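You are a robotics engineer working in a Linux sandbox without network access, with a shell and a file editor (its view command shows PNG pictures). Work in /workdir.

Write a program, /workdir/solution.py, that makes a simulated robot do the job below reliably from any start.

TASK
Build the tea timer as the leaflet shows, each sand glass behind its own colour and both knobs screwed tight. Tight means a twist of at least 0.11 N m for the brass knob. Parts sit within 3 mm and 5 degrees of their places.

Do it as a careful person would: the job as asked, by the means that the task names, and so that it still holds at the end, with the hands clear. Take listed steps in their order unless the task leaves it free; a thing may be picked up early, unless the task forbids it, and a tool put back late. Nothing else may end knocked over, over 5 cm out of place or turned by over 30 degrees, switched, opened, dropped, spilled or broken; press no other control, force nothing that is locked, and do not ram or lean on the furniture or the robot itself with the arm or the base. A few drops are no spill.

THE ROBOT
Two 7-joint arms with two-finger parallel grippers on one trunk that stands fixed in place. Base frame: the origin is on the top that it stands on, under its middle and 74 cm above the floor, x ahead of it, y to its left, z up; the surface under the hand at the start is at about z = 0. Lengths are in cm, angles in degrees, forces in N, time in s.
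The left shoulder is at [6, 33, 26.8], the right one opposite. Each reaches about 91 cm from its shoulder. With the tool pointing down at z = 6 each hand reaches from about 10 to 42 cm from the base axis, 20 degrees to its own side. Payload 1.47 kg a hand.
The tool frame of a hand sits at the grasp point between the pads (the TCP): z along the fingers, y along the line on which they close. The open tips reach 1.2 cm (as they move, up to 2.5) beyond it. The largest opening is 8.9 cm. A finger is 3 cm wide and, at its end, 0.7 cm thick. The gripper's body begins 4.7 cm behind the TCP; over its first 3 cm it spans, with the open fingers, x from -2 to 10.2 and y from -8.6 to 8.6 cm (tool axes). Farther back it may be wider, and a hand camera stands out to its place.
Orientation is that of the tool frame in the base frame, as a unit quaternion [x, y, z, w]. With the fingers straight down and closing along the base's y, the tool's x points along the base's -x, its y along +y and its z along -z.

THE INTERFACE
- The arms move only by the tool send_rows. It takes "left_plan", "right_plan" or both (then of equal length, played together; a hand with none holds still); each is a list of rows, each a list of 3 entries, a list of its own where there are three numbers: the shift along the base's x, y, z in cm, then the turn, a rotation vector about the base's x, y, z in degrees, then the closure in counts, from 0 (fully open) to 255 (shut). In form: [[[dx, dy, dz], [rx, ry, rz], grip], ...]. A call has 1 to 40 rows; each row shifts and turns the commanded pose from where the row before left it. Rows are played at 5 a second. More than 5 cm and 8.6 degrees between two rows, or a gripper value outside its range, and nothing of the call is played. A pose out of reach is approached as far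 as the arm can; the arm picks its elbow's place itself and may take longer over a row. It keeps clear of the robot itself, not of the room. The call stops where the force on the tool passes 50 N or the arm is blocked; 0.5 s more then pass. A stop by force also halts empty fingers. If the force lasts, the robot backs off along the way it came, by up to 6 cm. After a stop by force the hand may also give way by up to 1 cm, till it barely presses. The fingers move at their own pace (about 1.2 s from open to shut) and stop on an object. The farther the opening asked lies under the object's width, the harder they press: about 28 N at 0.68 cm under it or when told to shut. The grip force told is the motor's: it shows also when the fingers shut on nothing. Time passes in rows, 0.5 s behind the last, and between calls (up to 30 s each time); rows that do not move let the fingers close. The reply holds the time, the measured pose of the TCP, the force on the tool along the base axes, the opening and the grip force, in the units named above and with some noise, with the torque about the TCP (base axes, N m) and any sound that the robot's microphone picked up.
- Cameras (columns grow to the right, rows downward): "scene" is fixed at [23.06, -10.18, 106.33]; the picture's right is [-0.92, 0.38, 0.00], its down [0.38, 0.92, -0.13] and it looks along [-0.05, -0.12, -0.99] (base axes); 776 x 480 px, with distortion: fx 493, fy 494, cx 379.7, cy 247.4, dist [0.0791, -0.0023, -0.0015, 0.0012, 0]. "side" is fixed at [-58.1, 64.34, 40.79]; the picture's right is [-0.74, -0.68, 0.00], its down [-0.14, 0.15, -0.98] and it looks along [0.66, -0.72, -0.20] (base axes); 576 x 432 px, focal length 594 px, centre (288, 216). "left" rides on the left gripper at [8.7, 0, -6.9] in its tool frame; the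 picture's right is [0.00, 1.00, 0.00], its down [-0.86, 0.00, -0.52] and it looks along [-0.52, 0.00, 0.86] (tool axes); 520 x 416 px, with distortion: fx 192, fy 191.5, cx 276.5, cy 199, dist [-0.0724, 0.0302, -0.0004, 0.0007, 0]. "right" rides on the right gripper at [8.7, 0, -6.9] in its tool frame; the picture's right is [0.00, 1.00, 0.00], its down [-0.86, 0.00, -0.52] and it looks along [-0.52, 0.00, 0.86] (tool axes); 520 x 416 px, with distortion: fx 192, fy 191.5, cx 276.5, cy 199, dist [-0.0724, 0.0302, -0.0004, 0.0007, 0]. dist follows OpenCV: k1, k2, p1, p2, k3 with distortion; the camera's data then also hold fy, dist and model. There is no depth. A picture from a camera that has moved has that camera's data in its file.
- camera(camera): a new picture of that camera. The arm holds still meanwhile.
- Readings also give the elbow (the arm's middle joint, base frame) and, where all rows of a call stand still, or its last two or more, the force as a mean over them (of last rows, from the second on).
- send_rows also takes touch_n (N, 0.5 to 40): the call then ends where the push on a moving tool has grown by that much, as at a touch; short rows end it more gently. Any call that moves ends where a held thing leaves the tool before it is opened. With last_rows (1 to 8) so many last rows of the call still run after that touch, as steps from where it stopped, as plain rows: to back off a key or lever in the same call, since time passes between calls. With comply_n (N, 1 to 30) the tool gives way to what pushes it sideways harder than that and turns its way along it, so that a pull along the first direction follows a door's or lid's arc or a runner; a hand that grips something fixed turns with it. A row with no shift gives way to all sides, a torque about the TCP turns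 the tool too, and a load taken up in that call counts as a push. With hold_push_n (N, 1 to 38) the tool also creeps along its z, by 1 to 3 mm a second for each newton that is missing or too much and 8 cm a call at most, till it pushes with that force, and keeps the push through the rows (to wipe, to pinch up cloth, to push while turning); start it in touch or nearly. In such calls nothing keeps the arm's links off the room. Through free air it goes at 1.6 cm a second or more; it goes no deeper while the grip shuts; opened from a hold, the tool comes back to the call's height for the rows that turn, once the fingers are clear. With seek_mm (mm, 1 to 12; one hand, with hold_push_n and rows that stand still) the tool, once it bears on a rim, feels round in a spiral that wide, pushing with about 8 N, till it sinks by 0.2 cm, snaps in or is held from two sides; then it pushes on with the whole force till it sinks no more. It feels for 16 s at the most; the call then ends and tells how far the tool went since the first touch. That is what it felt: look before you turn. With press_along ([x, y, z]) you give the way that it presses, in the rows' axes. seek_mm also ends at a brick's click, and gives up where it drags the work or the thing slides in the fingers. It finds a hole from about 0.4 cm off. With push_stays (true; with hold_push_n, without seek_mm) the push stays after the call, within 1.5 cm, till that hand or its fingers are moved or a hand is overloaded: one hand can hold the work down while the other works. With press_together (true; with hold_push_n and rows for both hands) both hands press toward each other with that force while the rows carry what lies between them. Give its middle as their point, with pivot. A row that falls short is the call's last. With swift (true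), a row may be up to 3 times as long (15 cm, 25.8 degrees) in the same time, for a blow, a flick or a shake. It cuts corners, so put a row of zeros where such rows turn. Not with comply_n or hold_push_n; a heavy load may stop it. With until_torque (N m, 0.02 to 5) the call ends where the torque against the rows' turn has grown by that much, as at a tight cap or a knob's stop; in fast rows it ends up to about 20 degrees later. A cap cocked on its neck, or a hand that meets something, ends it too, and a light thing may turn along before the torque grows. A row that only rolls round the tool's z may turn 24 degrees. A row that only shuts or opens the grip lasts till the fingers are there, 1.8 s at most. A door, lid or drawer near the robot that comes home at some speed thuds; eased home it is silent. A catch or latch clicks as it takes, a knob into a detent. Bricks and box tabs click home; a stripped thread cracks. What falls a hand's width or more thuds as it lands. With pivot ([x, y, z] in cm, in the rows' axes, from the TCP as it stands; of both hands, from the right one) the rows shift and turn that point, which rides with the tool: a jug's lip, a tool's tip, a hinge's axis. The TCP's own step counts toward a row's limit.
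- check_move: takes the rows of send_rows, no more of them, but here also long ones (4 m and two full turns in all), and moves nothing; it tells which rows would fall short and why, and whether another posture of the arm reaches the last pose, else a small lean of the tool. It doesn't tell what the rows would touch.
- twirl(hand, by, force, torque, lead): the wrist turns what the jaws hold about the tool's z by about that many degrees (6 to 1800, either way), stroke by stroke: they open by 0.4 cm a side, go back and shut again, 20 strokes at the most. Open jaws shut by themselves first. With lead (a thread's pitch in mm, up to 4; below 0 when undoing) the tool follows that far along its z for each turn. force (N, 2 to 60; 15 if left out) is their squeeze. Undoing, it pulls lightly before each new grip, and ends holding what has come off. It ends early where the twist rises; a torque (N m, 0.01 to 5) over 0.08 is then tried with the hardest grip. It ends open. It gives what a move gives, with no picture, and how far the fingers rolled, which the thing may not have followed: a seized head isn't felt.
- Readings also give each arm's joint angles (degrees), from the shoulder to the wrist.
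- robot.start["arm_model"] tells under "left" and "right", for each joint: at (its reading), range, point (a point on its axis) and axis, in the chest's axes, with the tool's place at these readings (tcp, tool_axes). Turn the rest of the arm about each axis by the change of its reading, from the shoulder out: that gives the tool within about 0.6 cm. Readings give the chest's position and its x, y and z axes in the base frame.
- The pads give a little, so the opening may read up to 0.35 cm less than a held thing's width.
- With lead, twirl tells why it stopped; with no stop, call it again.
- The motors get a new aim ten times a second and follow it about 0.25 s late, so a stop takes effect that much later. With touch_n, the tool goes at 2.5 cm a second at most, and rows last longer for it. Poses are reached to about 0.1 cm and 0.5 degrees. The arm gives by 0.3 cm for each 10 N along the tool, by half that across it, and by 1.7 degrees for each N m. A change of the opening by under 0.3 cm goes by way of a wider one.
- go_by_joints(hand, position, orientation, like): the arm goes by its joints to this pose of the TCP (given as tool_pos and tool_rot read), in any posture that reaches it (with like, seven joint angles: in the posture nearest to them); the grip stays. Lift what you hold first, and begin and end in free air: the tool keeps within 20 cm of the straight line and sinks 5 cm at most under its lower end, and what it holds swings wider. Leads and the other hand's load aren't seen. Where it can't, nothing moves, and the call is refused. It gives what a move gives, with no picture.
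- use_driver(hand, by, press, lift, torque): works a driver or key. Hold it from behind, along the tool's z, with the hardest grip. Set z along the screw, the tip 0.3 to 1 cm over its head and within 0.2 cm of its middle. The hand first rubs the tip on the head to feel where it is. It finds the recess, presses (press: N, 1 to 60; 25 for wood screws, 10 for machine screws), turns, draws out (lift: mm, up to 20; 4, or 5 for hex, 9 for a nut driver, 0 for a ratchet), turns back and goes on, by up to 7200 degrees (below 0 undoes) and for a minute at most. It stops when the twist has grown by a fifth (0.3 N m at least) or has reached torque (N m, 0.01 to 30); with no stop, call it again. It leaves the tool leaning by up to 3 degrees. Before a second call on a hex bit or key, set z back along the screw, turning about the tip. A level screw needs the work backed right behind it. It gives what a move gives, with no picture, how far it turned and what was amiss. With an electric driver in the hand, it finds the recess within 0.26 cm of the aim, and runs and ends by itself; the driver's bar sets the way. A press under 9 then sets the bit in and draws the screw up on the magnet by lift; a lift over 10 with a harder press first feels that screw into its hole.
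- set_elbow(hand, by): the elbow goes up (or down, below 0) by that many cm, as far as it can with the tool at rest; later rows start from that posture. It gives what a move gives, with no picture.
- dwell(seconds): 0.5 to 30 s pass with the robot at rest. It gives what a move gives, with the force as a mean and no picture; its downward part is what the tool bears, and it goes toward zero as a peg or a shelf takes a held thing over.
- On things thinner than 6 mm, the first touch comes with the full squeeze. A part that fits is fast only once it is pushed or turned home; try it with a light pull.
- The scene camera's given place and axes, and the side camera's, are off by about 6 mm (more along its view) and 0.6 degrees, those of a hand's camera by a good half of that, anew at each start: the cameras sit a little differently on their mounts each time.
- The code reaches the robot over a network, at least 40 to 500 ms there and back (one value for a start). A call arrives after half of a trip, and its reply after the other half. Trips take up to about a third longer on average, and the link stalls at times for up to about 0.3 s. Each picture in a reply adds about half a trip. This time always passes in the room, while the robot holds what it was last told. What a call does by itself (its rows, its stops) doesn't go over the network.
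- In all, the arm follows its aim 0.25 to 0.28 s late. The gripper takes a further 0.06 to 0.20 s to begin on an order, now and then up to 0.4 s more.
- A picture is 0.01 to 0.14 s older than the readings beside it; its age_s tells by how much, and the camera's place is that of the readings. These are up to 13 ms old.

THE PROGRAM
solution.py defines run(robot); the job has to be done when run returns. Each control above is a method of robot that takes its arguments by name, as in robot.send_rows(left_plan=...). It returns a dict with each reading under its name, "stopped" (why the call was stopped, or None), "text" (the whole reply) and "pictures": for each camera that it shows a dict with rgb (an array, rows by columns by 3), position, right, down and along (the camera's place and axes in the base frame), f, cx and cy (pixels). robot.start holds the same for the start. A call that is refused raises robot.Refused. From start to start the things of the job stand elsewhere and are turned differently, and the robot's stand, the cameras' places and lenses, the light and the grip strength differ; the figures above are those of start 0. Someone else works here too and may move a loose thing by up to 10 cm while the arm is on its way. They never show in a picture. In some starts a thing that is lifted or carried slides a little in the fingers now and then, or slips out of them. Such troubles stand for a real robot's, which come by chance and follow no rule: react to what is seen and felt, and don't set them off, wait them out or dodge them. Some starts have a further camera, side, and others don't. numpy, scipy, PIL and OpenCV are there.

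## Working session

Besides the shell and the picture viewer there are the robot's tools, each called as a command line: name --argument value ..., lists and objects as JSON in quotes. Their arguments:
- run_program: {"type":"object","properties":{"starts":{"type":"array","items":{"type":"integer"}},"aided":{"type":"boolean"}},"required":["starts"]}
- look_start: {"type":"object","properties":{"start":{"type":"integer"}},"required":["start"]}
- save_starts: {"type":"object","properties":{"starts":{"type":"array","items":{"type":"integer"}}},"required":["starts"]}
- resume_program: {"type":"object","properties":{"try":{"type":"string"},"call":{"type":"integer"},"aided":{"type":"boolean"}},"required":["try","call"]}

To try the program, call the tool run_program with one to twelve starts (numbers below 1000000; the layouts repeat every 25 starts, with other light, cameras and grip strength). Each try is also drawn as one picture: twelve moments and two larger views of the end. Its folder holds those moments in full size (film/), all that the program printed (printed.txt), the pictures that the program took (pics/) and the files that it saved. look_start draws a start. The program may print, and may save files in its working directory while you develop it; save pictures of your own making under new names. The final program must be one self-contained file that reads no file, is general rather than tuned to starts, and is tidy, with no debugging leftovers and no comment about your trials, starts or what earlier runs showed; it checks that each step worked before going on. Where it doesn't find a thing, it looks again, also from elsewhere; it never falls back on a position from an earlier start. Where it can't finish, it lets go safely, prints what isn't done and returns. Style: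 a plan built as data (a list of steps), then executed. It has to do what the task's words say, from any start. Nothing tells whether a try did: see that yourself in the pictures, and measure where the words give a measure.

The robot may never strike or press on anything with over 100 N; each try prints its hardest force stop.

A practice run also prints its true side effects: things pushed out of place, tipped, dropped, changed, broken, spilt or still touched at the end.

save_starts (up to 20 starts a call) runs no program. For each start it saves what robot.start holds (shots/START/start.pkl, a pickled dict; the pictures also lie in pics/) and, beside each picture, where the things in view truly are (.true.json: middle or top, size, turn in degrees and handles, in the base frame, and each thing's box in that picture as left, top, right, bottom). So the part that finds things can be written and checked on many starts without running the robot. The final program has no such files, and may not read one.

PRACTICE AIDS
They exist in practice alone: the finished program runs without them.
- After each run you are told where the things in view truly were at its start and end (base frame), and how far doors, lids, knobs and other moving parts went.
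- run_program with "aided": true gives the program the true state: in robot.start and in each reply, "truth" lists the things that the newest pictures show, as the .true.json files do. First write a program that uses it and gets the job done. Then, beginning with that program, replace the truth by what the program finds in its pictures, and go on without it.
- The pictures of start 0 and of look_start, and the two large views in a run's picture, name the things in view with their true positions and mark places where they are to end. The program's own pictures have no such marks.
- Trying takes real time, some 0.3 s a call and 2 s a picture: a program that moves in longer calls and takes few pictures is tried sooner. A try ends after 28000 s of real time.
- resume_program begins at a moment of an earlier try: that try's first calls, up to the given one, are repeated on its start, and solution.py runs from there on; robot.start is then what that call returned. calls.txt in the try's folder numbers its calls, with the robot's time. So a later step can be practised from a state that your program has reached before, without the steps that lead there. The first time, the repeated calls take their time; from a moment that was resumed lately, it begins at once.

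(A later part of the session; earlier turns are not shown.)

```bash
cd /workdir && ls . src dev && cat src/10_geometry.py && cat src/20_kinematics.py
```

```text
.:
dev
pics
runs
shots
show.py
show2.py
solution.py
src
start0

dev:
all.py
data.py
ed.py
env.py
exp10.py
exp11.py
exp4.py
exp5.py
exp6.py
exp7.py
exp8.py
exp9.py
fit0.py
fit1.py
kin.py
lib0.py
reach0.py
sheet.py
sph.py
t1.py
vis0.py
zero.py

src:
10_geometry.py
20_kinematics.py
30_motion.py
"""Builds the tea timer: three sand glasses, two spindles, the top bar and two brass knobs.

Lengths are in cm, angles in degrees, forces in N; places are in the robot's base frame.
"""
import math
from collections import namedtuple

import cv2
import numpy as np
from scipy.optimize import least_squares
from scipy.spatial.transform import Rotation

# ---------------------------------------------------------------------------- geometry

X, Y, Z = np.eye(3)


class Trouble(Exception):
    """A step didn't go as it should."""


def rot_z(angle):
    a = np.radians(np.asarray(angle, float))
    m = np.zeros(a.shape + (3, 3))
    m[..., 0, 0] = m[..., 1, 1] = np.cos(a)
    m[..., 1, 0], m[..., 0, 1], m[..., 2, 2] = np.sin(a), -np.sin(a), 1
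    return m


def rot_y(angle):
    a = np.radians(np.asarray(angle, float))
    m = np.zeros(a.shape + (3, 3))
    m[..., 0, 0] = m[..., 2, 2] = np.cos(a)
    m[..., 0, 2], m[..., 2, 0], m[..., 1, 1] = np.sin(a), -np.sin(a), 1
    return m


def rot_vec(vector):
    return cv2.Rodrigues(np.radians(np.asarray(vector, float)))[0]


def turn_of(matrix):
    return Rotation.from_matrix(matrix).as_rotvec(degrees=True)


def wrap(angle):
    return (np.asarray(angle) + 180) % 360 - 180


def norm(vectors):
    return np.linalg.norm(vectors, axis=-1)


def unit(vectors):
    return vectors / np.maximum(norm(vectors), 1e-9)[..., None]


def heading(vector):
    return math.degrees(math.atan2(vector[1], vector[0]))


def pointing_down(yaw):
    """The tool's axes with the fingers down and the camera's side toward this heading."""
    return rot_z(yaw) @ np.diag([1.0, -1.0, -1.0])


class Pose:
    """A place p and axes r; a @ b chains two poses and a(points) maps points."""

    def __init__(self, p=(0, 0, 0), r=None):
        self.p = np.array(p, float)
        self.r = np.eye(3) if r is None else np.array(r, float)

    def __matmul__(self, other):
        return Pose(self(other.p), self.r @ other.r)

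    def __call__(self, points):
        return np.asarray(points, float) @ self.r.T + self.p

    def inv(self):
        return Pose(-self.p @ self.r, self.r.T)

    def shifted(self, by):
        return Pose(self.p + by, self.r)

    def at_height(self, z):
        return Pose([self.p[0], self.p[1], z], self.r)

    @property
    def yaw(self):
        return heading(self.r[:, 0])

    @property
    def tilt(self):
        return math.degrees(math.acos(np.clip(self.r[2, 2], -1, 1)))


def flat_pose(x, y, yaw=0.0, z=0.0):
    return Pose([x, y, z], rot_z(yaw))


Box = namedtuple("Box", "pose half rounding")


def box(pose, middle, half, rounding=0.0):
    return Box(pose @ Pose(middle), np.array(half, float), rounding)


def gap_to_boxes(centres, radii, boxes):
    """The least gap between spheres (on the last axis but one) and some boxes."""
    least = np.full(centres.shape[:-2], 99.0)
    for b in boxes:
        out = np.abs((centres - b.pose.p) @ b.pose.r) - b.half
        gap = norm(np.maximum(out, 0)) + np.minimum(out.max(-1), 0) - b.rounding - radii
        least = np.minimum(least, gap.min(-1))
    return least


def gap_between(centres, radii, others, other_radii):
    """The least gap between two sets of spheres."""
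    gap = norm(centres[..., :, None, :] - others[..., None, :, :]) - radii[:, None] - other_radii
    return gap.min((-1, -2))


def beads(start, end, radius, count):
    """A row of spheres, each as x, y, z, radius."""
    return [[*point, radius] for point in np.linspace(start, end, count)]


# ---------------------------------------------------------------------------- the arms' build

SHOULDER = {"left": np.array([6, 33, 26.8]), "right": np.array([6, -33, 26.8])}
JOINT_SIGN = {"left": np.array([-1, 1, -1, 1, -1, 1, -1.0]), "right": np.ones(7)}
JOINT_MIN = np.array([-175, -116, -175, -3, -175, -95, -175.0])
JOINT_MAX = np.array([175, 118, 175, 181, 175, 178, 175.0])
UPPER_ARM = np.array([5.25, 0, 29.3])
FOREARM = np.array([-7.75, 0, 34.25])
WRIST_TO_TCP = np.array([-7.6, 0, 24.68])
FULL_GAP = 8.89
STILL = (0 * X, 0 * X)

COLUMN = np.array(beads([0, 0, -26], [0, 0, -18], 5.8, 4) + beads([0, 0, -15], [0, 0, 0], 4.9, 6))
# Spheres round the moving links: (0 shoulder, 1 elbow or 2 wrist; the joint they follow; spheres).
LINKS = [
    (0, 1, np.array(beads([0, 7.5, 0], [0, 7.5, 9], 5, 3) + beads([0, 3.5, 14], [0, 0, 19], 5, 2))),
    (1, 2, np.array(beads([-3, 0, -5], [0, 0, 0], 4.8, 2))),
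    (1, 3, np.array(beads([0, -6.5, 0], [-6, -6, 7], 4.8, 3) + beads([-7.75, -1, 11], [-7.75, 0, 21], 4.5, 3))),
    (2, 4, np.array(beads([0, 2, -9], [0, 5.5, 0], 4, 3))),
    (2, 5, np.array([[0, 0, 0, 4.2]] + beads([-7.6, 0, 0], [-7.6, 0, 9.5], 4.1, 4))),
]
LINK_RADII = np.concatenate([spheres[:, 3] for _, _, spheres in LINKS])
SHOULDER_SPHERES, FOREARM_SPHERES, WRIST_SPHERES = slice(0, 5), slice(10, 14), slice(13, None)


def chain(hand, joints):
    """For any array of joint readings: shoulder, elbow, wrist and TCP, and the axes after each joint."""
    q = np.asarray(joints, float) * JOINT_SIGN[hand]
    axes = [rot_z(q[..., 0])]
    for i in range(1, 7):
        axes.append(axes[-1] @ (rot_y(q[..., i]) if i % 2 else rot_z(q[..., i] + 180 * (i == 6))))
    elbow = SHOULDER[hand] + axes[2] @ UPPER_ARM
    wrist = elbow + axes[3] @ FOREARM
    return [SHOULDER[hand] + 0 * elbow, elbow, wrist, wrist + axes[5] @ WRIST_TO_TCP], axes


def tool_pose(hand, joints):
    points, axes = chain(hand, joints)
    return Pose(points[3], axes[6])


def postures(hand, pose):
    """The joint readings that reach a pose, for every few degrees of the last joint."""
    q7 = np.arange(-168, 169, 6.0)
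    r6 = pose.r @ rot_z(-180 - q7)
    seen = np.einsum("nji,nj->ni", r6, SHOULDER[hand] - pose.p + r6 @ WRIST_TO_TCP)
    a, b = norm(UPPER_ARM), norm(FOREARM)
    bend = (norm(seen) ** 2 - a * a - b * b) / (2 * a * b)
    q4 = np.degrees(np.arccos(np.clip(bend, -1, 1)) + math.acos(UPPER_ARM @ FOREARM / (a * b)))
    back = -(FOREARM + rot_y(-q4) @ UPPER_ARM)
    sine = -seen[:, 1] / np.where(np.abs(back[:, 0]) < 1e-6, 1e-6, back[:, 0])
    real = (np.abs(bend) < 1) & (np.abs(sine) <= 1)
    roll = np.degrees(np.arcsin(np.clip(sine, -1, 1)))
    found = []
    for q5 in (roll, wrap(180 - roll)):
        q6 = wrap(np.degrees(np.arctan2(back[:, 0] * np.cos(np.radians(q5)), back[:, 2])
                             - np.arctan2(seen[:, 0], seen[:, 2])))
        r3 = r6 @ rot_y(-q6) @ rot_z(-q5) @ rot_y(-q4)
        q1 = np.degrees(np.arctan2(r3[:, 1, 2], r3[:, 0, 2]))
        q2 = np.degrees(np.arccos(np.clip(r3[:, 2, 2], -1, 1)))
        q3 = np.degrees(np.arctan2(r3[:, 2, 1], -r3[:, 2, 0]))
        found.append(np.stack([q1, q2, q3, q4, q5, q6, q7], 1)[real])
        found.append(np.stack([wrap(q1 + 180), -q2, wrap(q3 + 180), q4, q5, q6, q7], 1)[real])
    joints = np.vstack(found) * JOINT_SIGN[hand]
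    return joints[joint_room(joints) > 0]


def joint_room(joints):
    return np.minimum(joints - JOINT_MIN, JOINT_MAX - joints).min(-1)


def travel_cost(joints, others):
    """A price for the way between postures; turning the wrist over costs extra."""
    change = np.abs(joints - others)
    return change.max(-1) / 300 + np.round(change[..., 4] / 180)


def follow(hand, joints, places, turns):
    """Where postures end up when their tools move on to nearby poses with the least joint motion."""
    for _ in range(3):
        points, axes = chain(hand, joints)
        columns = []
        for i, at in enumerate((0, 0, 0, 1, 2, 2, 3)):
            axis = axes[i][:, :, 1 if i % 2 else 2] * JOINT_SIGN[hand][i]
            columns.append(np.hstack([np.cross(axis, points[3] - points[at]), 20 * axis]))
        jacobian = np.stack(columns, -1)
        miss = np.hstack([places - points[3], 20 * np.radians(turn_of(turns @ axes[6].swapaxes(1, 2)))])
        square = jacobian @ jacobian.swapaxes(1, 2) + 0.05 * np.eye(6)
        joints = joints + np.degrees(jacobian.swapaxes(1, 2) @ np.linalg.solve(square, miss[..., None]))[..., 0]
    return joints, norm(places - chain(hand, joints)[0][3])


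def finger_reach(gap):
    """How far the finger tips stand out beyond the TCP at this opening."""
    return float(np.interp(gap, [0, 2, 4, 5.5, 7, 8.9], [2.4, 2.5, 2.4, 2.2, 1.85, 1.2]))


def hand_spheres(gap):
    """Spheres round the gripper and its camera, in the tool's frame."""
    half, tip = gap / 2, finger_reach(gap)
    side = beads([-1.15, half + 0.33, tip - 0.35], [1.15, half + 0.33, tip - 0.35], 0.36, 5)
    for up in (1.4, 2.3, 3.2, 4.1):
        side += beads([-0.9, half + 0.63, tip - up], [0.9, half + 0.63, tip - up], 0.65, 3)
    side += beads([0, half + 1.2, tip - 4.9], [0, 4.4 + 0.75 * half, -3.4 - 0.75 * half], 1.0, 4)
    side += [[0, 2.7, -7, 2.5], [0, 0.9, -7, 2.5], [0, 1.7, -10, 3.1], [0, 0.6, -13, 3.6]]
    side += beads([-4.4, 0.6, -8.5], [-4.4, 0.6, -10.5], 1.5, 2)
    side = np.array(side)
    camera = beads([4, 0, -11.8], [7.3, 0, -9.7], 1.0, 3) + [[9.3, 0, -8.2, 2.0]]
    return np.vstack([side, side * [1, -1, 1, 1], camera])


def coarse(spheres):
    """Fewer spheres for checks that keep a margin: the large ones and some of the small."""
    return spheres[(spheres[:, 3] > 0.7) | (np.arange(len(spheres)) % 4 == 0)]


def arm_spheres(hand, joints, at_tool):
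    """The centres of the links' spheres and of the spheres given in the tool's frame."""
    points, axes = chain(hand, joints)
    mirror = [1, JOINT_SIGN[hand][0], 1]
    links = [points[at][..., None, :] + (spheres[:, :3] * mirror) @ axes[i].swapaxes(-1, -2)
             for at, i, spheres in LINKS]
    return np.concatenate(links, -2), points[3][..., None, :] + at_tool[:, :3] @ axes[6].swapaxes(-1, -2)
```

```bash
cd /workdir && cat src/30_motion.py
```

```text
# ---------------------------------------------------------------------------- moving an arm

SELF_GAP, ARM_GAP, LINK_GAP, TRAVEL_GAP = 2.3, 3.5, 2.0, 2.5
CARRY_HEIGHT, STAGE_HEIGHT, FLIP_HEIGHT = 26.0, 30.0, 38.0
NO_LOAD = np.zeros((0, 4))
MAST = [
    box(Pose(), [0, 0, 0], [0, 0, 3.5], 4.9),
    box(Pose(), [-2.5, 0, 10], [9.2, 2.4, 0.9], 0.5),
    box(Pose([0, 0, 10], rot_y(-10)), [0, 0, 30], [0, 0, 30], 2.3),
    box(Pose(), [-11, 0, 76], [2, 4, 3], 5.0),
]

# A way to act at a spot: the tool's pose there, what that choice costs, and a note for the chooser.
Option = namedtuple("Option", "pose cost note", defaults=(0.0, None))
# How an arm gets to an option: by its joints to a roomy stage, and from there by straight moves.
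Stance = namedtuple("Stance", "cost option stage joints")


class Arm:
    """One arm: its readings, the pose it was last told, and moves that keep clear of the room."""

    def __init__(self, cell, hand):
        self.cell, self.hand = cell, hand
        self.aim = self.pose
        self.closure = 0
        self.load = NO_LOAD
        self.random = np.random.default_rng(0)

    def reading(self, name):
        return np.array(self.cell.readings[f"{self.hand}_{name}"], float)

    @property
    def pose(self):
        return Pose(self.reading("tool_pos"), Rotation.from_quat(self.reading("tool_rot")).as_matrix())

    @property
    def joints(self):
        return self.reading("joint angles")

    @property
    def gap(self):
        return float(self.reading("finger_gap"))

    @property
    def other(self):
        return self.cell.arms["left" if self.hand == "right" else "right"]

    def spheres(self, joints):
        """Centres and radii of spheres round the whole arm in a posture."""
        hand = coarse(hand_spheres(FULL_GAP))
        links, at_tool = arm_spheres(self.hand, joints, hand)
        return (np.vstack([COLUMN[:, :3] + SHOULDER[self.hand], links, at_tool]),
                np.concatenate([COLUMN[:, 3], LINK_RADII, hand[:, 3]]))

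    def rest_joints(self):
        """The posture in which this arm waits while the other one works."""
        room = self.cell.walls()[1 if self.hand == "left" else 2] - 12 - abs(SHOULDER[self.hand][1])
        outward = min(math.degrees(math.asin(np.clip(room / 32, 0, 1))), 45)
        return np.array([-outward, -33, 0, 124, 0, 89, -outward])

    # ---- straight moves

    def send(self, rows, **options):
        plan = [[list(map(float, shift)), list(map(float, turn)), self.closure] for shift, turn in rows]
        return self.cell.call("send_rows", **{f"{self.hand}_plan": plan}, **options)

    def rows(self, goals, step, turn_step):
        rows, at = [], self.aim
        for goal in goals:
            shift, turn = goal.p - at.p, turn_of(goal.r @ at.r.T)
            count = math.ceil(max(norm(shift) / step, norm(turn) / turn_step) - 1e-3)
            rows += [(shift / count, turn / count) for _ in range(count)]
            at = goal
        return rows

    def move(self, *goals, step=3.0, turn_step=8.0, **options):
        """Moves the tool straight through the goals; tells whether a touch or twist ended the move."""
        rows = self.rows(goals, step, turn_step)
        line = [self.aim, *goals][-2:]
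        for first in range(0, len(rows), 40):
            reply = self.send(rows[first:first + 40], **options)
            if reply["stopped"] or "out of reach" in reply["text"]:
                self.aim = self.pose
                if "as much as was asked" not in (reply["stopped"] or ""):
                    raise Trouble(f"the {self.hand} arm's move ended early: {reply['stopped'] or 'out of reach'}")
                along = unit(line[1].p - line[0].p)
                on_line = line[0].p + along * (along @ (self.aim.p - line[0].p))
                if norm(turn_of(line[0].r @ line[1].r.T)) < 0.1:
                    self.aim = Pose(on_line, line[1].r)
                return True
        self.aim = goals[-1]
        return False

    def can_move(self, *goals):
        plan = [[shift.tolist(), turn.tolist(), self.closure] for shift, turn in self.rows(goals, 100, 90)]
        return not plan or "fall short" not in self.cell.call("check_move", **{f"{self.hand}_plan": plan})["text"]

    def set_gap(self, gap):
        closure = int(np.clip(round(255 * (1 - gap / FULL_GAP)), 0, 255))
        if closure != self.closure or (closure < 255 and abs(self.gap - gap) > 0.3):
            self.closure = closure
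            self.send([STILL])

    def force(self):
        """The mean force on the resting tool."""
        self.send([STILL] * 4)
        return self.reading("mean force")

    # ---- clearance

    def gaps(self, joints, hand, boxes, other):
        """The room that postures leave: to the robot itself, links to things, hand to things, other arm, walls."""
        links, at_tool = arm_spheres(self.hand, joints, hand)
        whole, radii = np.concatenate([links, at_tool], -2), np.concatenate([LINK_RADII, hand[:, 3]])
        far, far_radii = whole[..., WRIST_SPHERES, :], radii[WRIST_SPHERES]
        own = [gap_between(far, far_radii, COLUMN[:, :3] + at, COLUMN[:, 3]) for at in SHOULDER.values()]
        own.append(gap_between(far, far_radii, links[..., SHOULDER_SPHERES, :], LINK_RADII[SHOULDER_SPHERES]))
        own.append(gap_between(at_tool, hand[:, 3], links[..., FOREARM_SPHERES, :], LINK_RADII[FOREARM_SPHERES]))
        walls = self.cell.walls() - whole @ np.array([X, Y, -Y]).T - radii[:, None]
        return np.stack([np.min(own, 0) - SELF_GAP,
                         gap_to_boxes(links, LINK_RADII, boxes + MAST) - LINK_GAP,
                         gap_to_boxes(at_tool, hand[:, 3], boxes + MAST),
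                         gap_between(whole, radii, *other) - ARM_GAP,
                         walls.min((-1, -2)) + 2], -1)

    def is_clear(self, goal, margin=1.0):
        """Whether a straight move to the goal keeps clear of the room and can be made."""
        joints, at, track = self.joints[None], self.aim, []
        for shift, turn in self.rows([goal], 2, 8):
            at = Pose(at.p + shift, rot_vec(turn) @ at.r)
            joints, _ = follow(self.hand, joints, at.p, at.r)
            track.append(joints[0])
        gaps = self.gaps(np.array([self.joints] + track), np.vstack([coarse(hand_spheres(self.gap)), self.load]),
                         self.cell.boxes(), self.other.spheres(self.other.joints)) - [0, 0, margin, 0, 0]
        return bool((gaps >= np.minimum(gaps[0] - 0.1, 0)).all()) and joint_room(joints[0]) > 2 and self.can_move(goal)

    # ---- choosing a posture

    def stage(self, pose):
        """The nearest pose above this one with room to turn in, away from the shoulders and the mast."""
        p = pose.at_height(max(pose.p[2], STAGE_HEIGHT)).p
        for post, least in ((0 * X, 21), (SHOULDER[self.other.hand], 27), (SHOULDER[self.hand], 25)):
            out = (p - post) * [1, 1, 0]
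            p = p + unit(out) * max(least - norm(out), 0)
        return Pose(p, pose.r)

    def stances(self, options, gap, boxes, load=NO_LOAD, roll=0, then=None):
        """The ways in which this arm can get to the options, cheapest first; then is the posture to follow."""
        hand, other = hand_spheres(gap), self.other.spheres(self.other.rest_joints())
        found = []
        for option in options:
            pose, stage = option.pose, self.stage(option.pose)
            above = pose.at_height(max(pose.p[2], CARRY_HEIGHT)).p
            track = np.vstack([np.linspace(pose.p, above, 21), np.linspace(above, stage.p, 6)[1:]])
            hand_gap = gap_to_boxes(hand[:, :3] @ pose.r.T + track[:, None], hand[:, 3], boxes + MAST).min()
            joints = postures(self.hand, pose) if hand_gap > 0.05 else []
            if not len(joints):
                continue
            cost = self.posture_cost(joints, roll) + travel_cost(joints, self.joints)
            if then is not None:
                cost += 4 * np.round(np.abs(joints[:, 4] - then[4]) / 180)
            order = np.argsort(cost)
            family = np.round(joints[order, 4] / 180)
            order = np.concatenate([order[family == f][:8:2] for f in (-1, 0, 1)])
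            joints, cost = joints[order], cost[order]
            worst = np.zeros(len(joints))
            for place in track[::5]:
                joints, miss = follow(self.hand, joints, place, pose.r)
                gaps = self.gaps(joints, np.vstack([coarse(hand), load]), boxes, other)[:, [0, 1, 3, 4]]
                spare = np.min([gaps.min(1), (joint_room(joints) - 3) / 3, (joints[:, 3] - 40) / 5], 0)
                worst = np.maximum(worst, np.where((spare < 0) | (miss > 0.1), np.inf, np.maximum(2.5 - spare, 0)))
            cost = cost + 1.5 * worst + option.cost + 6 * max(0.0, 0.8 - hand_gap)
            best = int(np.argmin(cost))
            if np.isfinite(cost[best]):
                found.append(Stance(float(cost[best]), option, stage, joints[best]))
        return sorted(found, key=lambda stance: stance.cost)

    def posture_cost(self, joints, roll):
        points, axes = chain(self.hand, joints)
        return (4 * axes[3][:, 2, 1] ** 2 + (joints[:, 2] / 90) ** 2 + 0.7 * (np.abs(joints[:, 4]) > 90)
                + np.maximum(42 - points[1][:, 2], 0) / 5 + np.maximum(np.abs(joints[:, 6]) + roll - 155, 0) / 8)

    # ---- going by the joints

    def route(self, goal):
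        """Postures that lead to the goal by straight joint moves with room to spare, or None."""
        start, boxes, other = self.joints, self.cell.boxes(), self.other.spheres(self.other.joints)
        hand = np.vstack([coarse(hand_spheres(self.gap)), self.load])
        allowed = np.minimum(self.gaps(np.array([start, goal]), hand, boxes, other).min(0) - 0.3,
                             [1, 1, TRAVEL_GAP, 1, 2])

        def clear(a, b):
            steps = np.linspace(a, b, int(np.abs(b - a).max() / 5) + 3)
            return bool((self.gaps(steps, hand, boxes, other) >= allowed).all())

        if clear(start, goal):
            return [goal]
        ends = []
        for joints in (start, goal):
            pose, raised = tool_pose(self.hand, joints), joints[None]
            outward = (pose.p - SHOULDER[self.hand]) * [1, 1, 0]
            shift = max(FLIP_HEIGHT - pose.p[2], 0) * Z + unit(outward) * np.clip(norm(outward), 26, 45) - outward
            for part in np.linspace(0.2, 1, 5):
                raised, _ = follow(self.hand, raised, pose.p + part * shift, pose.r)
            ends.append(raised[0] if joint_room(raised[0]) > 2 and clear(joints, raised[0]) else joints)
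        for attempt in range(200):
            via = ends[0] + self.random.uniform(0, 1, 7) * (ends[1] - ends[0])
            via = np.clip(via + self.random.normal(0, attempt / 5, 7), JOINT_MIN + 5, JOINT_MAX - 5)
            path = [start, *ends, goal] if attempt == 0 else [start, ends[0], via, ends[1], goal]
            if all(clear(a, b) for a, b in zip(path[1:-2], path[2:-1])):
                for i in range(len(path) - 2, 0, -1):
                    if clear(path[i - 1], path[i + 1]):
                        del path[i]
                return path[1:]
        return None

    def swing(self, goal, pose=None):
        """A straight joint move, cut into legs along which the tool keeps near the straight line."""
        steps = np.linspace(self.joints, goal, 15)
        track = chain(self.hand, steps)[0][3]
        if (norm(track - np.linspace(track[0], track[-1], 15)).max() < 14
                and track[:, 2].min() > min(track[0, 2], track[-1, 2]) - 3):
            end = pose or tool_pose(self.hand, goal)
            try:
                reply = self.cell.call("go_by_joints", hand=self.hand, position=end.p.tolist(), like=goal.tolist(),
                                       orientation=Rotation.from_matrix(end.r).as_quat().tolist())
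            except self.cell.robot.Refused:
                if np.abs(goal - self.joints).max() < 25:
                    return False
            else:
                self.aim = end if norm(end.p - self.pose.p) < 0.2 else self.pose
                if reply["stopped"]:
                    raise Trouble(f"the {self.hand} arm was stopped on its way: {reply['stopped']}")
                return np.abs(goal - self.joints).max() < 30
        return self.swing(steps[7]) and self.swing(goal, pose)

    def withdraw(self):
        """Goes straight up, and on to where there is room to turn."""
        above = self.aim.at_height(max(self.aim.p[2], CARRY_HEIGHT))
        self.move(above)
        if norm(self.stage(above).p - above.p) > 0.5 and self.is_clear(self.stage(above)):
            self.move(self.stage(above))

    def travel(self, joints, pose=None):
        """Goes through free air to a posture; tells whether it got there."""
        if np.abs(joints - self.joints).max() < 3 and pose is None:
            return True
        self.withdraw()
        path = self.route(joints)
        return path is not None and all(self.swing(via) for via in path[:-1]) and self.swing(joints, pose)

    def take_up(self, stances):
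        """Sends the other arm to rest and goes above the first of the stances that can be had."""
        self.other.travel(self.other.rest_joints())
        for stance in stances[:6]:
            pose = stance.option.pose
            above = pose.at_height(max(pose.p[2], CARRY_HEIGHT))
            if self.travel(stance.joints, stance.stage) and self.can_move(above, pose):
                self.move(above)
                return stance.option
        raise Trouble(f"the {self.hand} arm finds no way there")
```

```bash
cd /workdir && cat dev/exp9.py dev/data.py dev/vis0.py dev/sheet.py dev/env.py dev/ed.py
```

```text
import time,builtins
LOGF=open('log.txt','w')
def print(*a): builtins.print(*a,file=LOGF,flush=True)
np.set_printoptions(precision=1,suppress=True,linewidth=200)
class Cell:
    def __init__(s,robot):
        s.robot=robot;s.readings=robot.start;s.T={};s.held=None;s.n=0;s.rel=None;s.upd(robot.start,'start');s.arms={h:Arm(s,h) for h in SHOULDER}
    def upd(s,r,what):
        seen=set()
        def where(k): return s.arms[s.held[0]].pose(s.rel) if s.held and s.held[1]==k and s.rel is not None else np.array(s.T[k]['centre'])
        W={k:where(k) for k in s.T}
        L=sorted(r.get('truth',[]),key=lambda t:min([norm(t['centre']-W[k]) for k in s.T if s.T[k]['name']==t['name']]+[999]))
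        for t in L:
            ks=[k for k in W if s.T[k]['name']==t['name'] and k not in seen]
            cnt=sum(u['name']==t['name'] for u in s.T.values());mx=2 if t['name'] in('spindle','brass knob') else 1
            k=min(ks,key=lambda k:norm(t['centre']-W[k])) if ks else None
            if k is None or (cnt<mx and not s.held and norm(np.array(t['centre'])-s.T[k]['centre'])>3): k=t['name']+str(cnt);s.T[k]=t
            seen.add(k)
            if s.held and s.held[1]==k:
                rel=s.arms[s.held[0]].pose.inv()(t['centre'])
                if s.rel is not None and norm(rel-s.rel)>.28: print(s.n,s.readings['time_s'],what,'INHAND',k,s.rel,'->',rel,t['centre'],t['tilt'],'gap',s.arms[s.held[0]].gap);s.rel=rel
                if s.rel is None: s.rel=rel
            elif norm(np.array(t['centre'])-s.T[k]['centre'])>.3: print(s.n,s.readings['time_s'],what,'MOVED',k,s.T[k]['centre'],s.T[k]['yaw'],'->',t['centre'],t['yaw'],t['tilt'],)
            s.T[k]=t
    def call(s,name,**k):
        s.n+=1
        try: r=getattr(s.robot,name)(**k)
        except s.robot.Refused as e: print(s.n,'REFUSED',s.arms[k['hand']].joints.round(),np.round(k['like']));raise
        if 'left_tool_pos' in r: s.readings=r
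        extra=[l for l in r['text'].split('\n') if not l.startswith(('left_','right_','time_s','chest','left joints allow','right joints allow','taken','head pan','every row')) and 'as much as' not in l]
        if extra: print(s.n,name,extra)
        if name=='go_by_joints':
            if 0: print(s.n,'gj',k['hand'],np.round(k['position'],1),np.round(k['like']).astype(int),r['time_s'])
            d=np.array(r[k['hand']+'_joint angles'])-k['like']
            if abs(d).max()>12: print(s.n,'POSTURE',np.array(k['like']),d)
        s.upd(r,name);return r
    def P(s,k): t=s.T[k];return flat_pose(*t['centre'][:2],t['yaw'])
    def walls(s):
        y=s.T['timer base0']['centre'][1];return np.array([s.T['tea timer leaflet0']['centre'][0]+12,max(y+64,47),max(64-y,47)])
    def boxes(s,skip=()):
        B=[box(Pose(),[0,0,-50],[200,200,50])]
        for k,t in s.T.items():
            if k in skip or (s.held and s.held[1]==k): continue
            P=s.P(k);z0,z1=t['foot_top_z'];n=t['name']
            if 'base' in n: B+=[box(P,[0,0,1.1],[9.8,3.6,1.1])]+[box(P,[x,.6,6.2],[0,0,6.2],.3) for x in(-8,8)]
            elif 'leaflet' in n: B+=[box(P@Pose([0,-9.65,0],rot_vec([-27,0,0])),[0,3,14.85],[21,3,14.85],.3)]
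            elif 'board' in n: B+=[box(P,[0,0,.45],[t['size'][0]/2,t['size'][1]/2,.45])]
            elif 'bar' in n: B+=[box(P,[0,0,(z0+z1)/2],[9.8,1.7,.4])]
            else: r=t['size'][0]/2;B+=[box(P,[0,0,(z0+z1)/2],[0,0,max(0,(z1-z0)/2-r*.7)],r)]
        return B

import pickle
PICS=[]
def pic(a,tag):
    c=a.cell;r=c.call('camera',camera=a.hand);p=dict(r['pictures'][a.hand])
    p['png']=cv2.imencode('.png',p.pop('rgb'))[1]
    PICS.append(dict(tag=tag,hand=a.hand,pic=p,tool=(a.pose.p,a.pose.r),gap=a.gap,joints=a.joints,truth=dict(c.T),n=c.n))
def run(robot):
    try: go(robot)
    finally: pickle.dump(PICS,open('pics.pkl','wb'))
def go(robot):
    c=Cell(robot);L,Rt=c.arms['left'],c.arms['right']
    for a in sorted(c.arms.values(),key=lambda a:abs(a.pose.p[1])):
        a.move(a.aim.at_height(max(a.aim.p[2],34)))
    for a in (L,Rt,L):
        if not a.travel(a.rest_joints()): print('no rest',a.hand)
    c.call('camera',camera='scene');pic(L,'rest');pic(Rt,'rest')
    for y in (-32,-10,10):
        Rt.take_up(Rt.stances([Option(Pose([30,y,32],pointing_down(0)))],8.9,c.boxes()));pic(Rt,'survey')
    cur='right';cal=set()
    for k,x,dz,gap,ze,zt in (('green sand glass0',-4,-.5,3.6,11.2,13),('red sand glass0',0,-.5,3.6,11.2,13),('yellow sand glass0',4,-.5,3.6,11.2,13),('spindle0',-8,-.2,3.2,10.5,22),('spindle1',8,-.2,3.2,10.5,22),('top bar0',0,1.5,4.6,13,16),('brass knob0',-8,.9,3.4,15,16.5),('brass knob1',8,.9,3.4,15,16.5)):
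      for attempt in range(2):
       a=c.arms[cur]
       try:
        if k not in c.T: print('unseen',k);break
        t0=time.time();t=c.T[k];P=c.P(k);z=t['foot_top_z'][1]+dz
        B=c.P('timer base0');P0=P.at_height(t['foot_top_z'][0]);kind=[n for n in('glass','spindle','bar','knob') if n in k][0]
        tip,foot={'glass':(7.35,1.4),'spindle':(6,2.2),'bar':(-.8,10.85),'knob':(.25,11.65)}[kind];G=B@Pose([x,.6,foot])
        grips=[(abs(d)/1.3+abs(l)/(2.5 if kind=='knob' else 5),Pose([d,0,tip+(1.5*abs(np.sin(np.radians(l))) if tip<1 else 0)],pointing_down(0)@rot_y(l))@Pose([0,0,-2.45])) for d in ((0,2.5,-2.5) if kind=='bar' else (0,)) for l in ((0,25,-25) if kind=='bar' else (0,15,-15))]
        W=(0,180) if kind=='bar' else range(0,360,15);best=(99,);bx=c.boxes([k])
        for pen,h,gr in sorted([(gc+(1 if h=='left' else 0)+(2 if h!=cur else 0),h,gr) for gc,gr in grips for h in c.arms],key=lambda e:e[0]):
            if pen+.5>best[0]: break
            a=c.arms[h];o2=[Option(G@flat_pose(0,0,w)@gr) for w in W];ld=np.array(beads(gr.inv()([-8.7,0,.4]),gr.inv()([8.7,0,.4]),1.4,9)) if kind=='bar' else NO_LOAD;s2=a.stances(o2,gap-.6,bx,ld)
            if not s2 or pen+s2[0].cost>best[0]: continue
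            s1=a.stances([Option(P0@flat_pose(0,0,w)@gr) for w in W],gap,bx,ld,then=s2[0].joints)
            if s1 and pen+s1[0].cost+s2[0].cost<best[0]: best=(pen+s1[0].cost+s2[0].cost,h,gr,s1,o2,s2)
        if best[0]>90: print('NO PLAN',k);break
        _,h,gr,s1,O2,s2=best;a=c.arms[h]
        if best[0]>7: print(c.n,k,h,'%.1f'%best[0],gr.p,int(180-gr.tilt),s1[0].joints[4].round(),s2[0].joints[4].round(),round(time.time()-t0,1))
        cur=h
        if h not in cal:
            cal.add(h);a.set_gap(8.9);o=a.take_up(a.stances([Option(a.stage(Pose(B.p,pointing_down(w))).at_height(19)) for w in range(0,360,30)],8.9,c.boxes(),roll=110))
            a.move(o.pose);pic(a,'cal')
            for sg in (1,-1):
                for w in (110,80,50):
                    g=Pose(o.pose.p,rot_z(sg*w)@o.pose.r)
                    if a.is_clear(g): a.move(g,turn_step=20);pic(a,'cal');a.move(o.pose,turn_step=20);break
                if w!=110: print('cal turn',w)
        a.set_gap(gap+2)
        g=a.take_up(s1).pose;hov=g.shifted((4.5-dz)*Z);a.move(hov)
        for w in (70,-70,45,-45):
            g2=Pose(hov.p,rot_z(w)@hov.r)
            if a.is_clear(g2): a.move(g2);pic(a,k+' side');a.move(hov);break
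        else: print('no side view')
        pic(a,k+' hover');a.set_gap(gap)
        if norm(c.P(k).p-P.p)>.3: print('target moved',k);continue
        a.move(g,step=1.5);a.set_gap(0);c.held=(h,k);c.rel=None;c.upd(c.readings,'');a.move(g.shifted(3*Z),step=1);pic(a,k+' lift')
        rel=g.inv()@P
        a.load=np.array(beads(rel([-8.7,0,2.5]),rel([8.7,0,2.5]),2.1,9) if 'bar' in k else beads(rel([0,0,2]),rel([0,0,z-1.9]),1.1,5))
        o=a.take_up(a.stances(O2,gap-.6,c.boxes([k]),a.load*[1,1,1,.6]))
        if a.gap>.5:
            a.move(o.pose.shifted((zt-ze+2)*Z));a.move(o.pose.shifted((zt-ze)*Z),step=.5,touch_n=3);pic(a,k+' ins')
            a.take_up(a.stances([Option(g)],gap,c.boxes([k]),a.load*[1,1,1,.6]));a.move(g.shifted(4.5*Z));a.move(g,step=.5,touch_n=10)
            if a.pose.p[2]>g.p[2]+.4: print('not back',k,a.pose.p[2]-g.p[2])
        else: print('LOST',k);pic(a,k+' lost')
        c.held=None;a.load=np.zeros((0,4));a.set_gap(gap);break
       except Trouble as e:
        print(c.n,'TROUBLE',k,e);c.call('dwell',seconds=2);pic(a,k+' lost')
        if c.held and a.gap>.5: return
        c.held=None;a.load=np.zeros((0,4));break
    print('end')
import pickle,cv2,glob,numpy as np
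def pics(run):
    out=pickle.load(open(f'/workdir/runs/{run}/pics.pkl','rb'))
    for d in out: d['pic']['rgb']=cv2.imdecode(d['pic'].pop('png'),1);d['run']=run
    return out
import numpy as np, cv2, pickle, glob
from scipy.spatial.transform import Rotation as Rot
from scipy.optimize import least_squares
from scipy.ndimage import map_coordinates
np.set_printoptions(precision=3,suppress=True,linewidth=170)
class View:
    def __init__(s,pic,name=''):
        s.name=name; s.rgb=pic['rgb']; s.img=pic['rgb'].astype(np.float32)
        A=np.array([pic['right'],pic['down'],pic['along']]).T; u,_,v=np.linalg.svd(A); s.R0=u@v; s.p0=np.array(pic['position'],float)
        s.f=np.array([pic['f'],pic.get('fy',pic['f'])]); s.c=np.array([pic['cx'],pic['cy']]); s.d=np.array(pic.get('dist',np.zeros(5)),float)
        s.set(np.zeros(6))
    def set(s,e):
        s.R=s.R0@Rot.from_rotvec(np.radians(e[3:6])).as_matrix(); s.p=s.p0+s.R0@e[:3]; return s
    def proj(s,P):
        Q=(np.asarray(P,float)-s.p)@s.R; z=np.maximum(Q[...,2],1e-3); x=Q[...,0]/z; y=Q[...,1]/z; r=x*x+y*y
        k1,k2,p1,p2,k3=s.d; g=1+r*(k1+r*(k2+r*k3))
        return np.stack([x*g+2*p1*x*y+p2*(r+2*x*x),y*g+p1*(r+2*y*y)+2*p2*x*y],-1)*s.f+s.c
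    def ray(s,uv):
        K=np.array([[s.f[0],0,s.c[0]],[0,s.f[1],s.c[1]],[0,0,1]])
        n=cv2.undistortPointsIter(np.array(uv,float).reshape(-1,1,2),K,s.d,None,None,(3,30,1e-6))[:,0]
        d=np.c_[n,np.ones(len(n))]@s.R.T; return d/np.linalg.norm(d,axis=1)[:,None]
    def sample(s,uv):
        uv=uv.astype(np.float32); return cv2.remap(s.img,uv[...,0],uv[...,1],cv2.INTER_CUBIC)
    def plane(s,o,u,v,a,b,res):
        A,B=np.meshgrid(np.arange(a[0],a[1],res),np.arange(b[1],b[0],-res))
        return np.clip(s.sample(s.proj(np.array(o)+A[...,None]*u+B[...,None]*v)),0,255).astype(np.uint8)
def load(run):
    out=[]
    for f in sorted(glob.glob(f'/workdir/runs/{run}/p*.pkl')):
        p=pickle.load(open(f,'rb')); (n,pic),=p['pictures'].items(); v=View(pic,n); v.tag=p['tag']; v.last=p['last']; v.truth=p.get('truth'); out.append(v)
    return out
def grid(im,a,b,res,step=1):
    im=np.ascontiguousarray(im[:,:,::-1])
    for x in np.arange(np.ceil(a[0]),a[1],step):
        X=int(round((x-a[0])/res)); cv2.putText(im,'%g'%x,(X-4,10),0,0.35,(255,0,0))
        for y in np.arange(np.ceil(b[0]),b[1],step): cv2.circle(im,(X,int(round((b[1]-y)/res))),1,(255,0,0),-1)
    for y in np.arange(np.ceil(b[0]),b[1],step): cv2.putText(im,'%g'%y,(0,int(round((b[1]-y)/res))+3),0,0.35,(255,0,0))
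    return im
import cv2,numpy as np
def sheet(ims,name,cols=3,labels=None):
    h=max(i.shape[0] for i in ims);w=max(i.shape[1] for i in ims);rows=-(-len(ims)//cols)
    S=np.zeros((rows*h,cols*w,3),np.uint8)
    for k,i in enumerate(ims):
        if i.ndim==2: i=np.dstack([i]*3)
        i=np.ascontiguousarray(np.clip(i,0,255).astype(np.uint8)[:,:,::-1])
        if labels: cv2.putText(i,str(labels[k]),(3,14),0,.45,(255,255,0),1)
        S[k//cols*h:k//cols*h+i.shape[0],k%cols*w:k%cols*w+i.shape[1]]=i
    cv2.imwrite('/workdir/pics/'+name+'.png',S)
import glob,sys,pickle,json,time
exec(compile(''.join(open(f).read() for f in sorted(glob.glob('/workdir/src/*.py'))),'/workdir/dev/all.py','exec'))
open('/workdir/dev/all.py','w').write(''.join(open(f).read() for f in sorted(glob.glob('/workdir/src/*.py'))))
np.set_printoptions(precision=2,suppress=True,linewidth=200)
def sub(f,a,b,n=None):
    s=open(f).read();assert a in s,(f,a);assert n or s.count(a)==1,('many',f,a);open(f,'w').write(s.replace(a,b))
def cut(f,a,b,new):
    s=open(f).read();i=s.index(a);j=s.index(b,i) if b else len(s);open(f,'w').write(s[:i]+new+s[j:])
```

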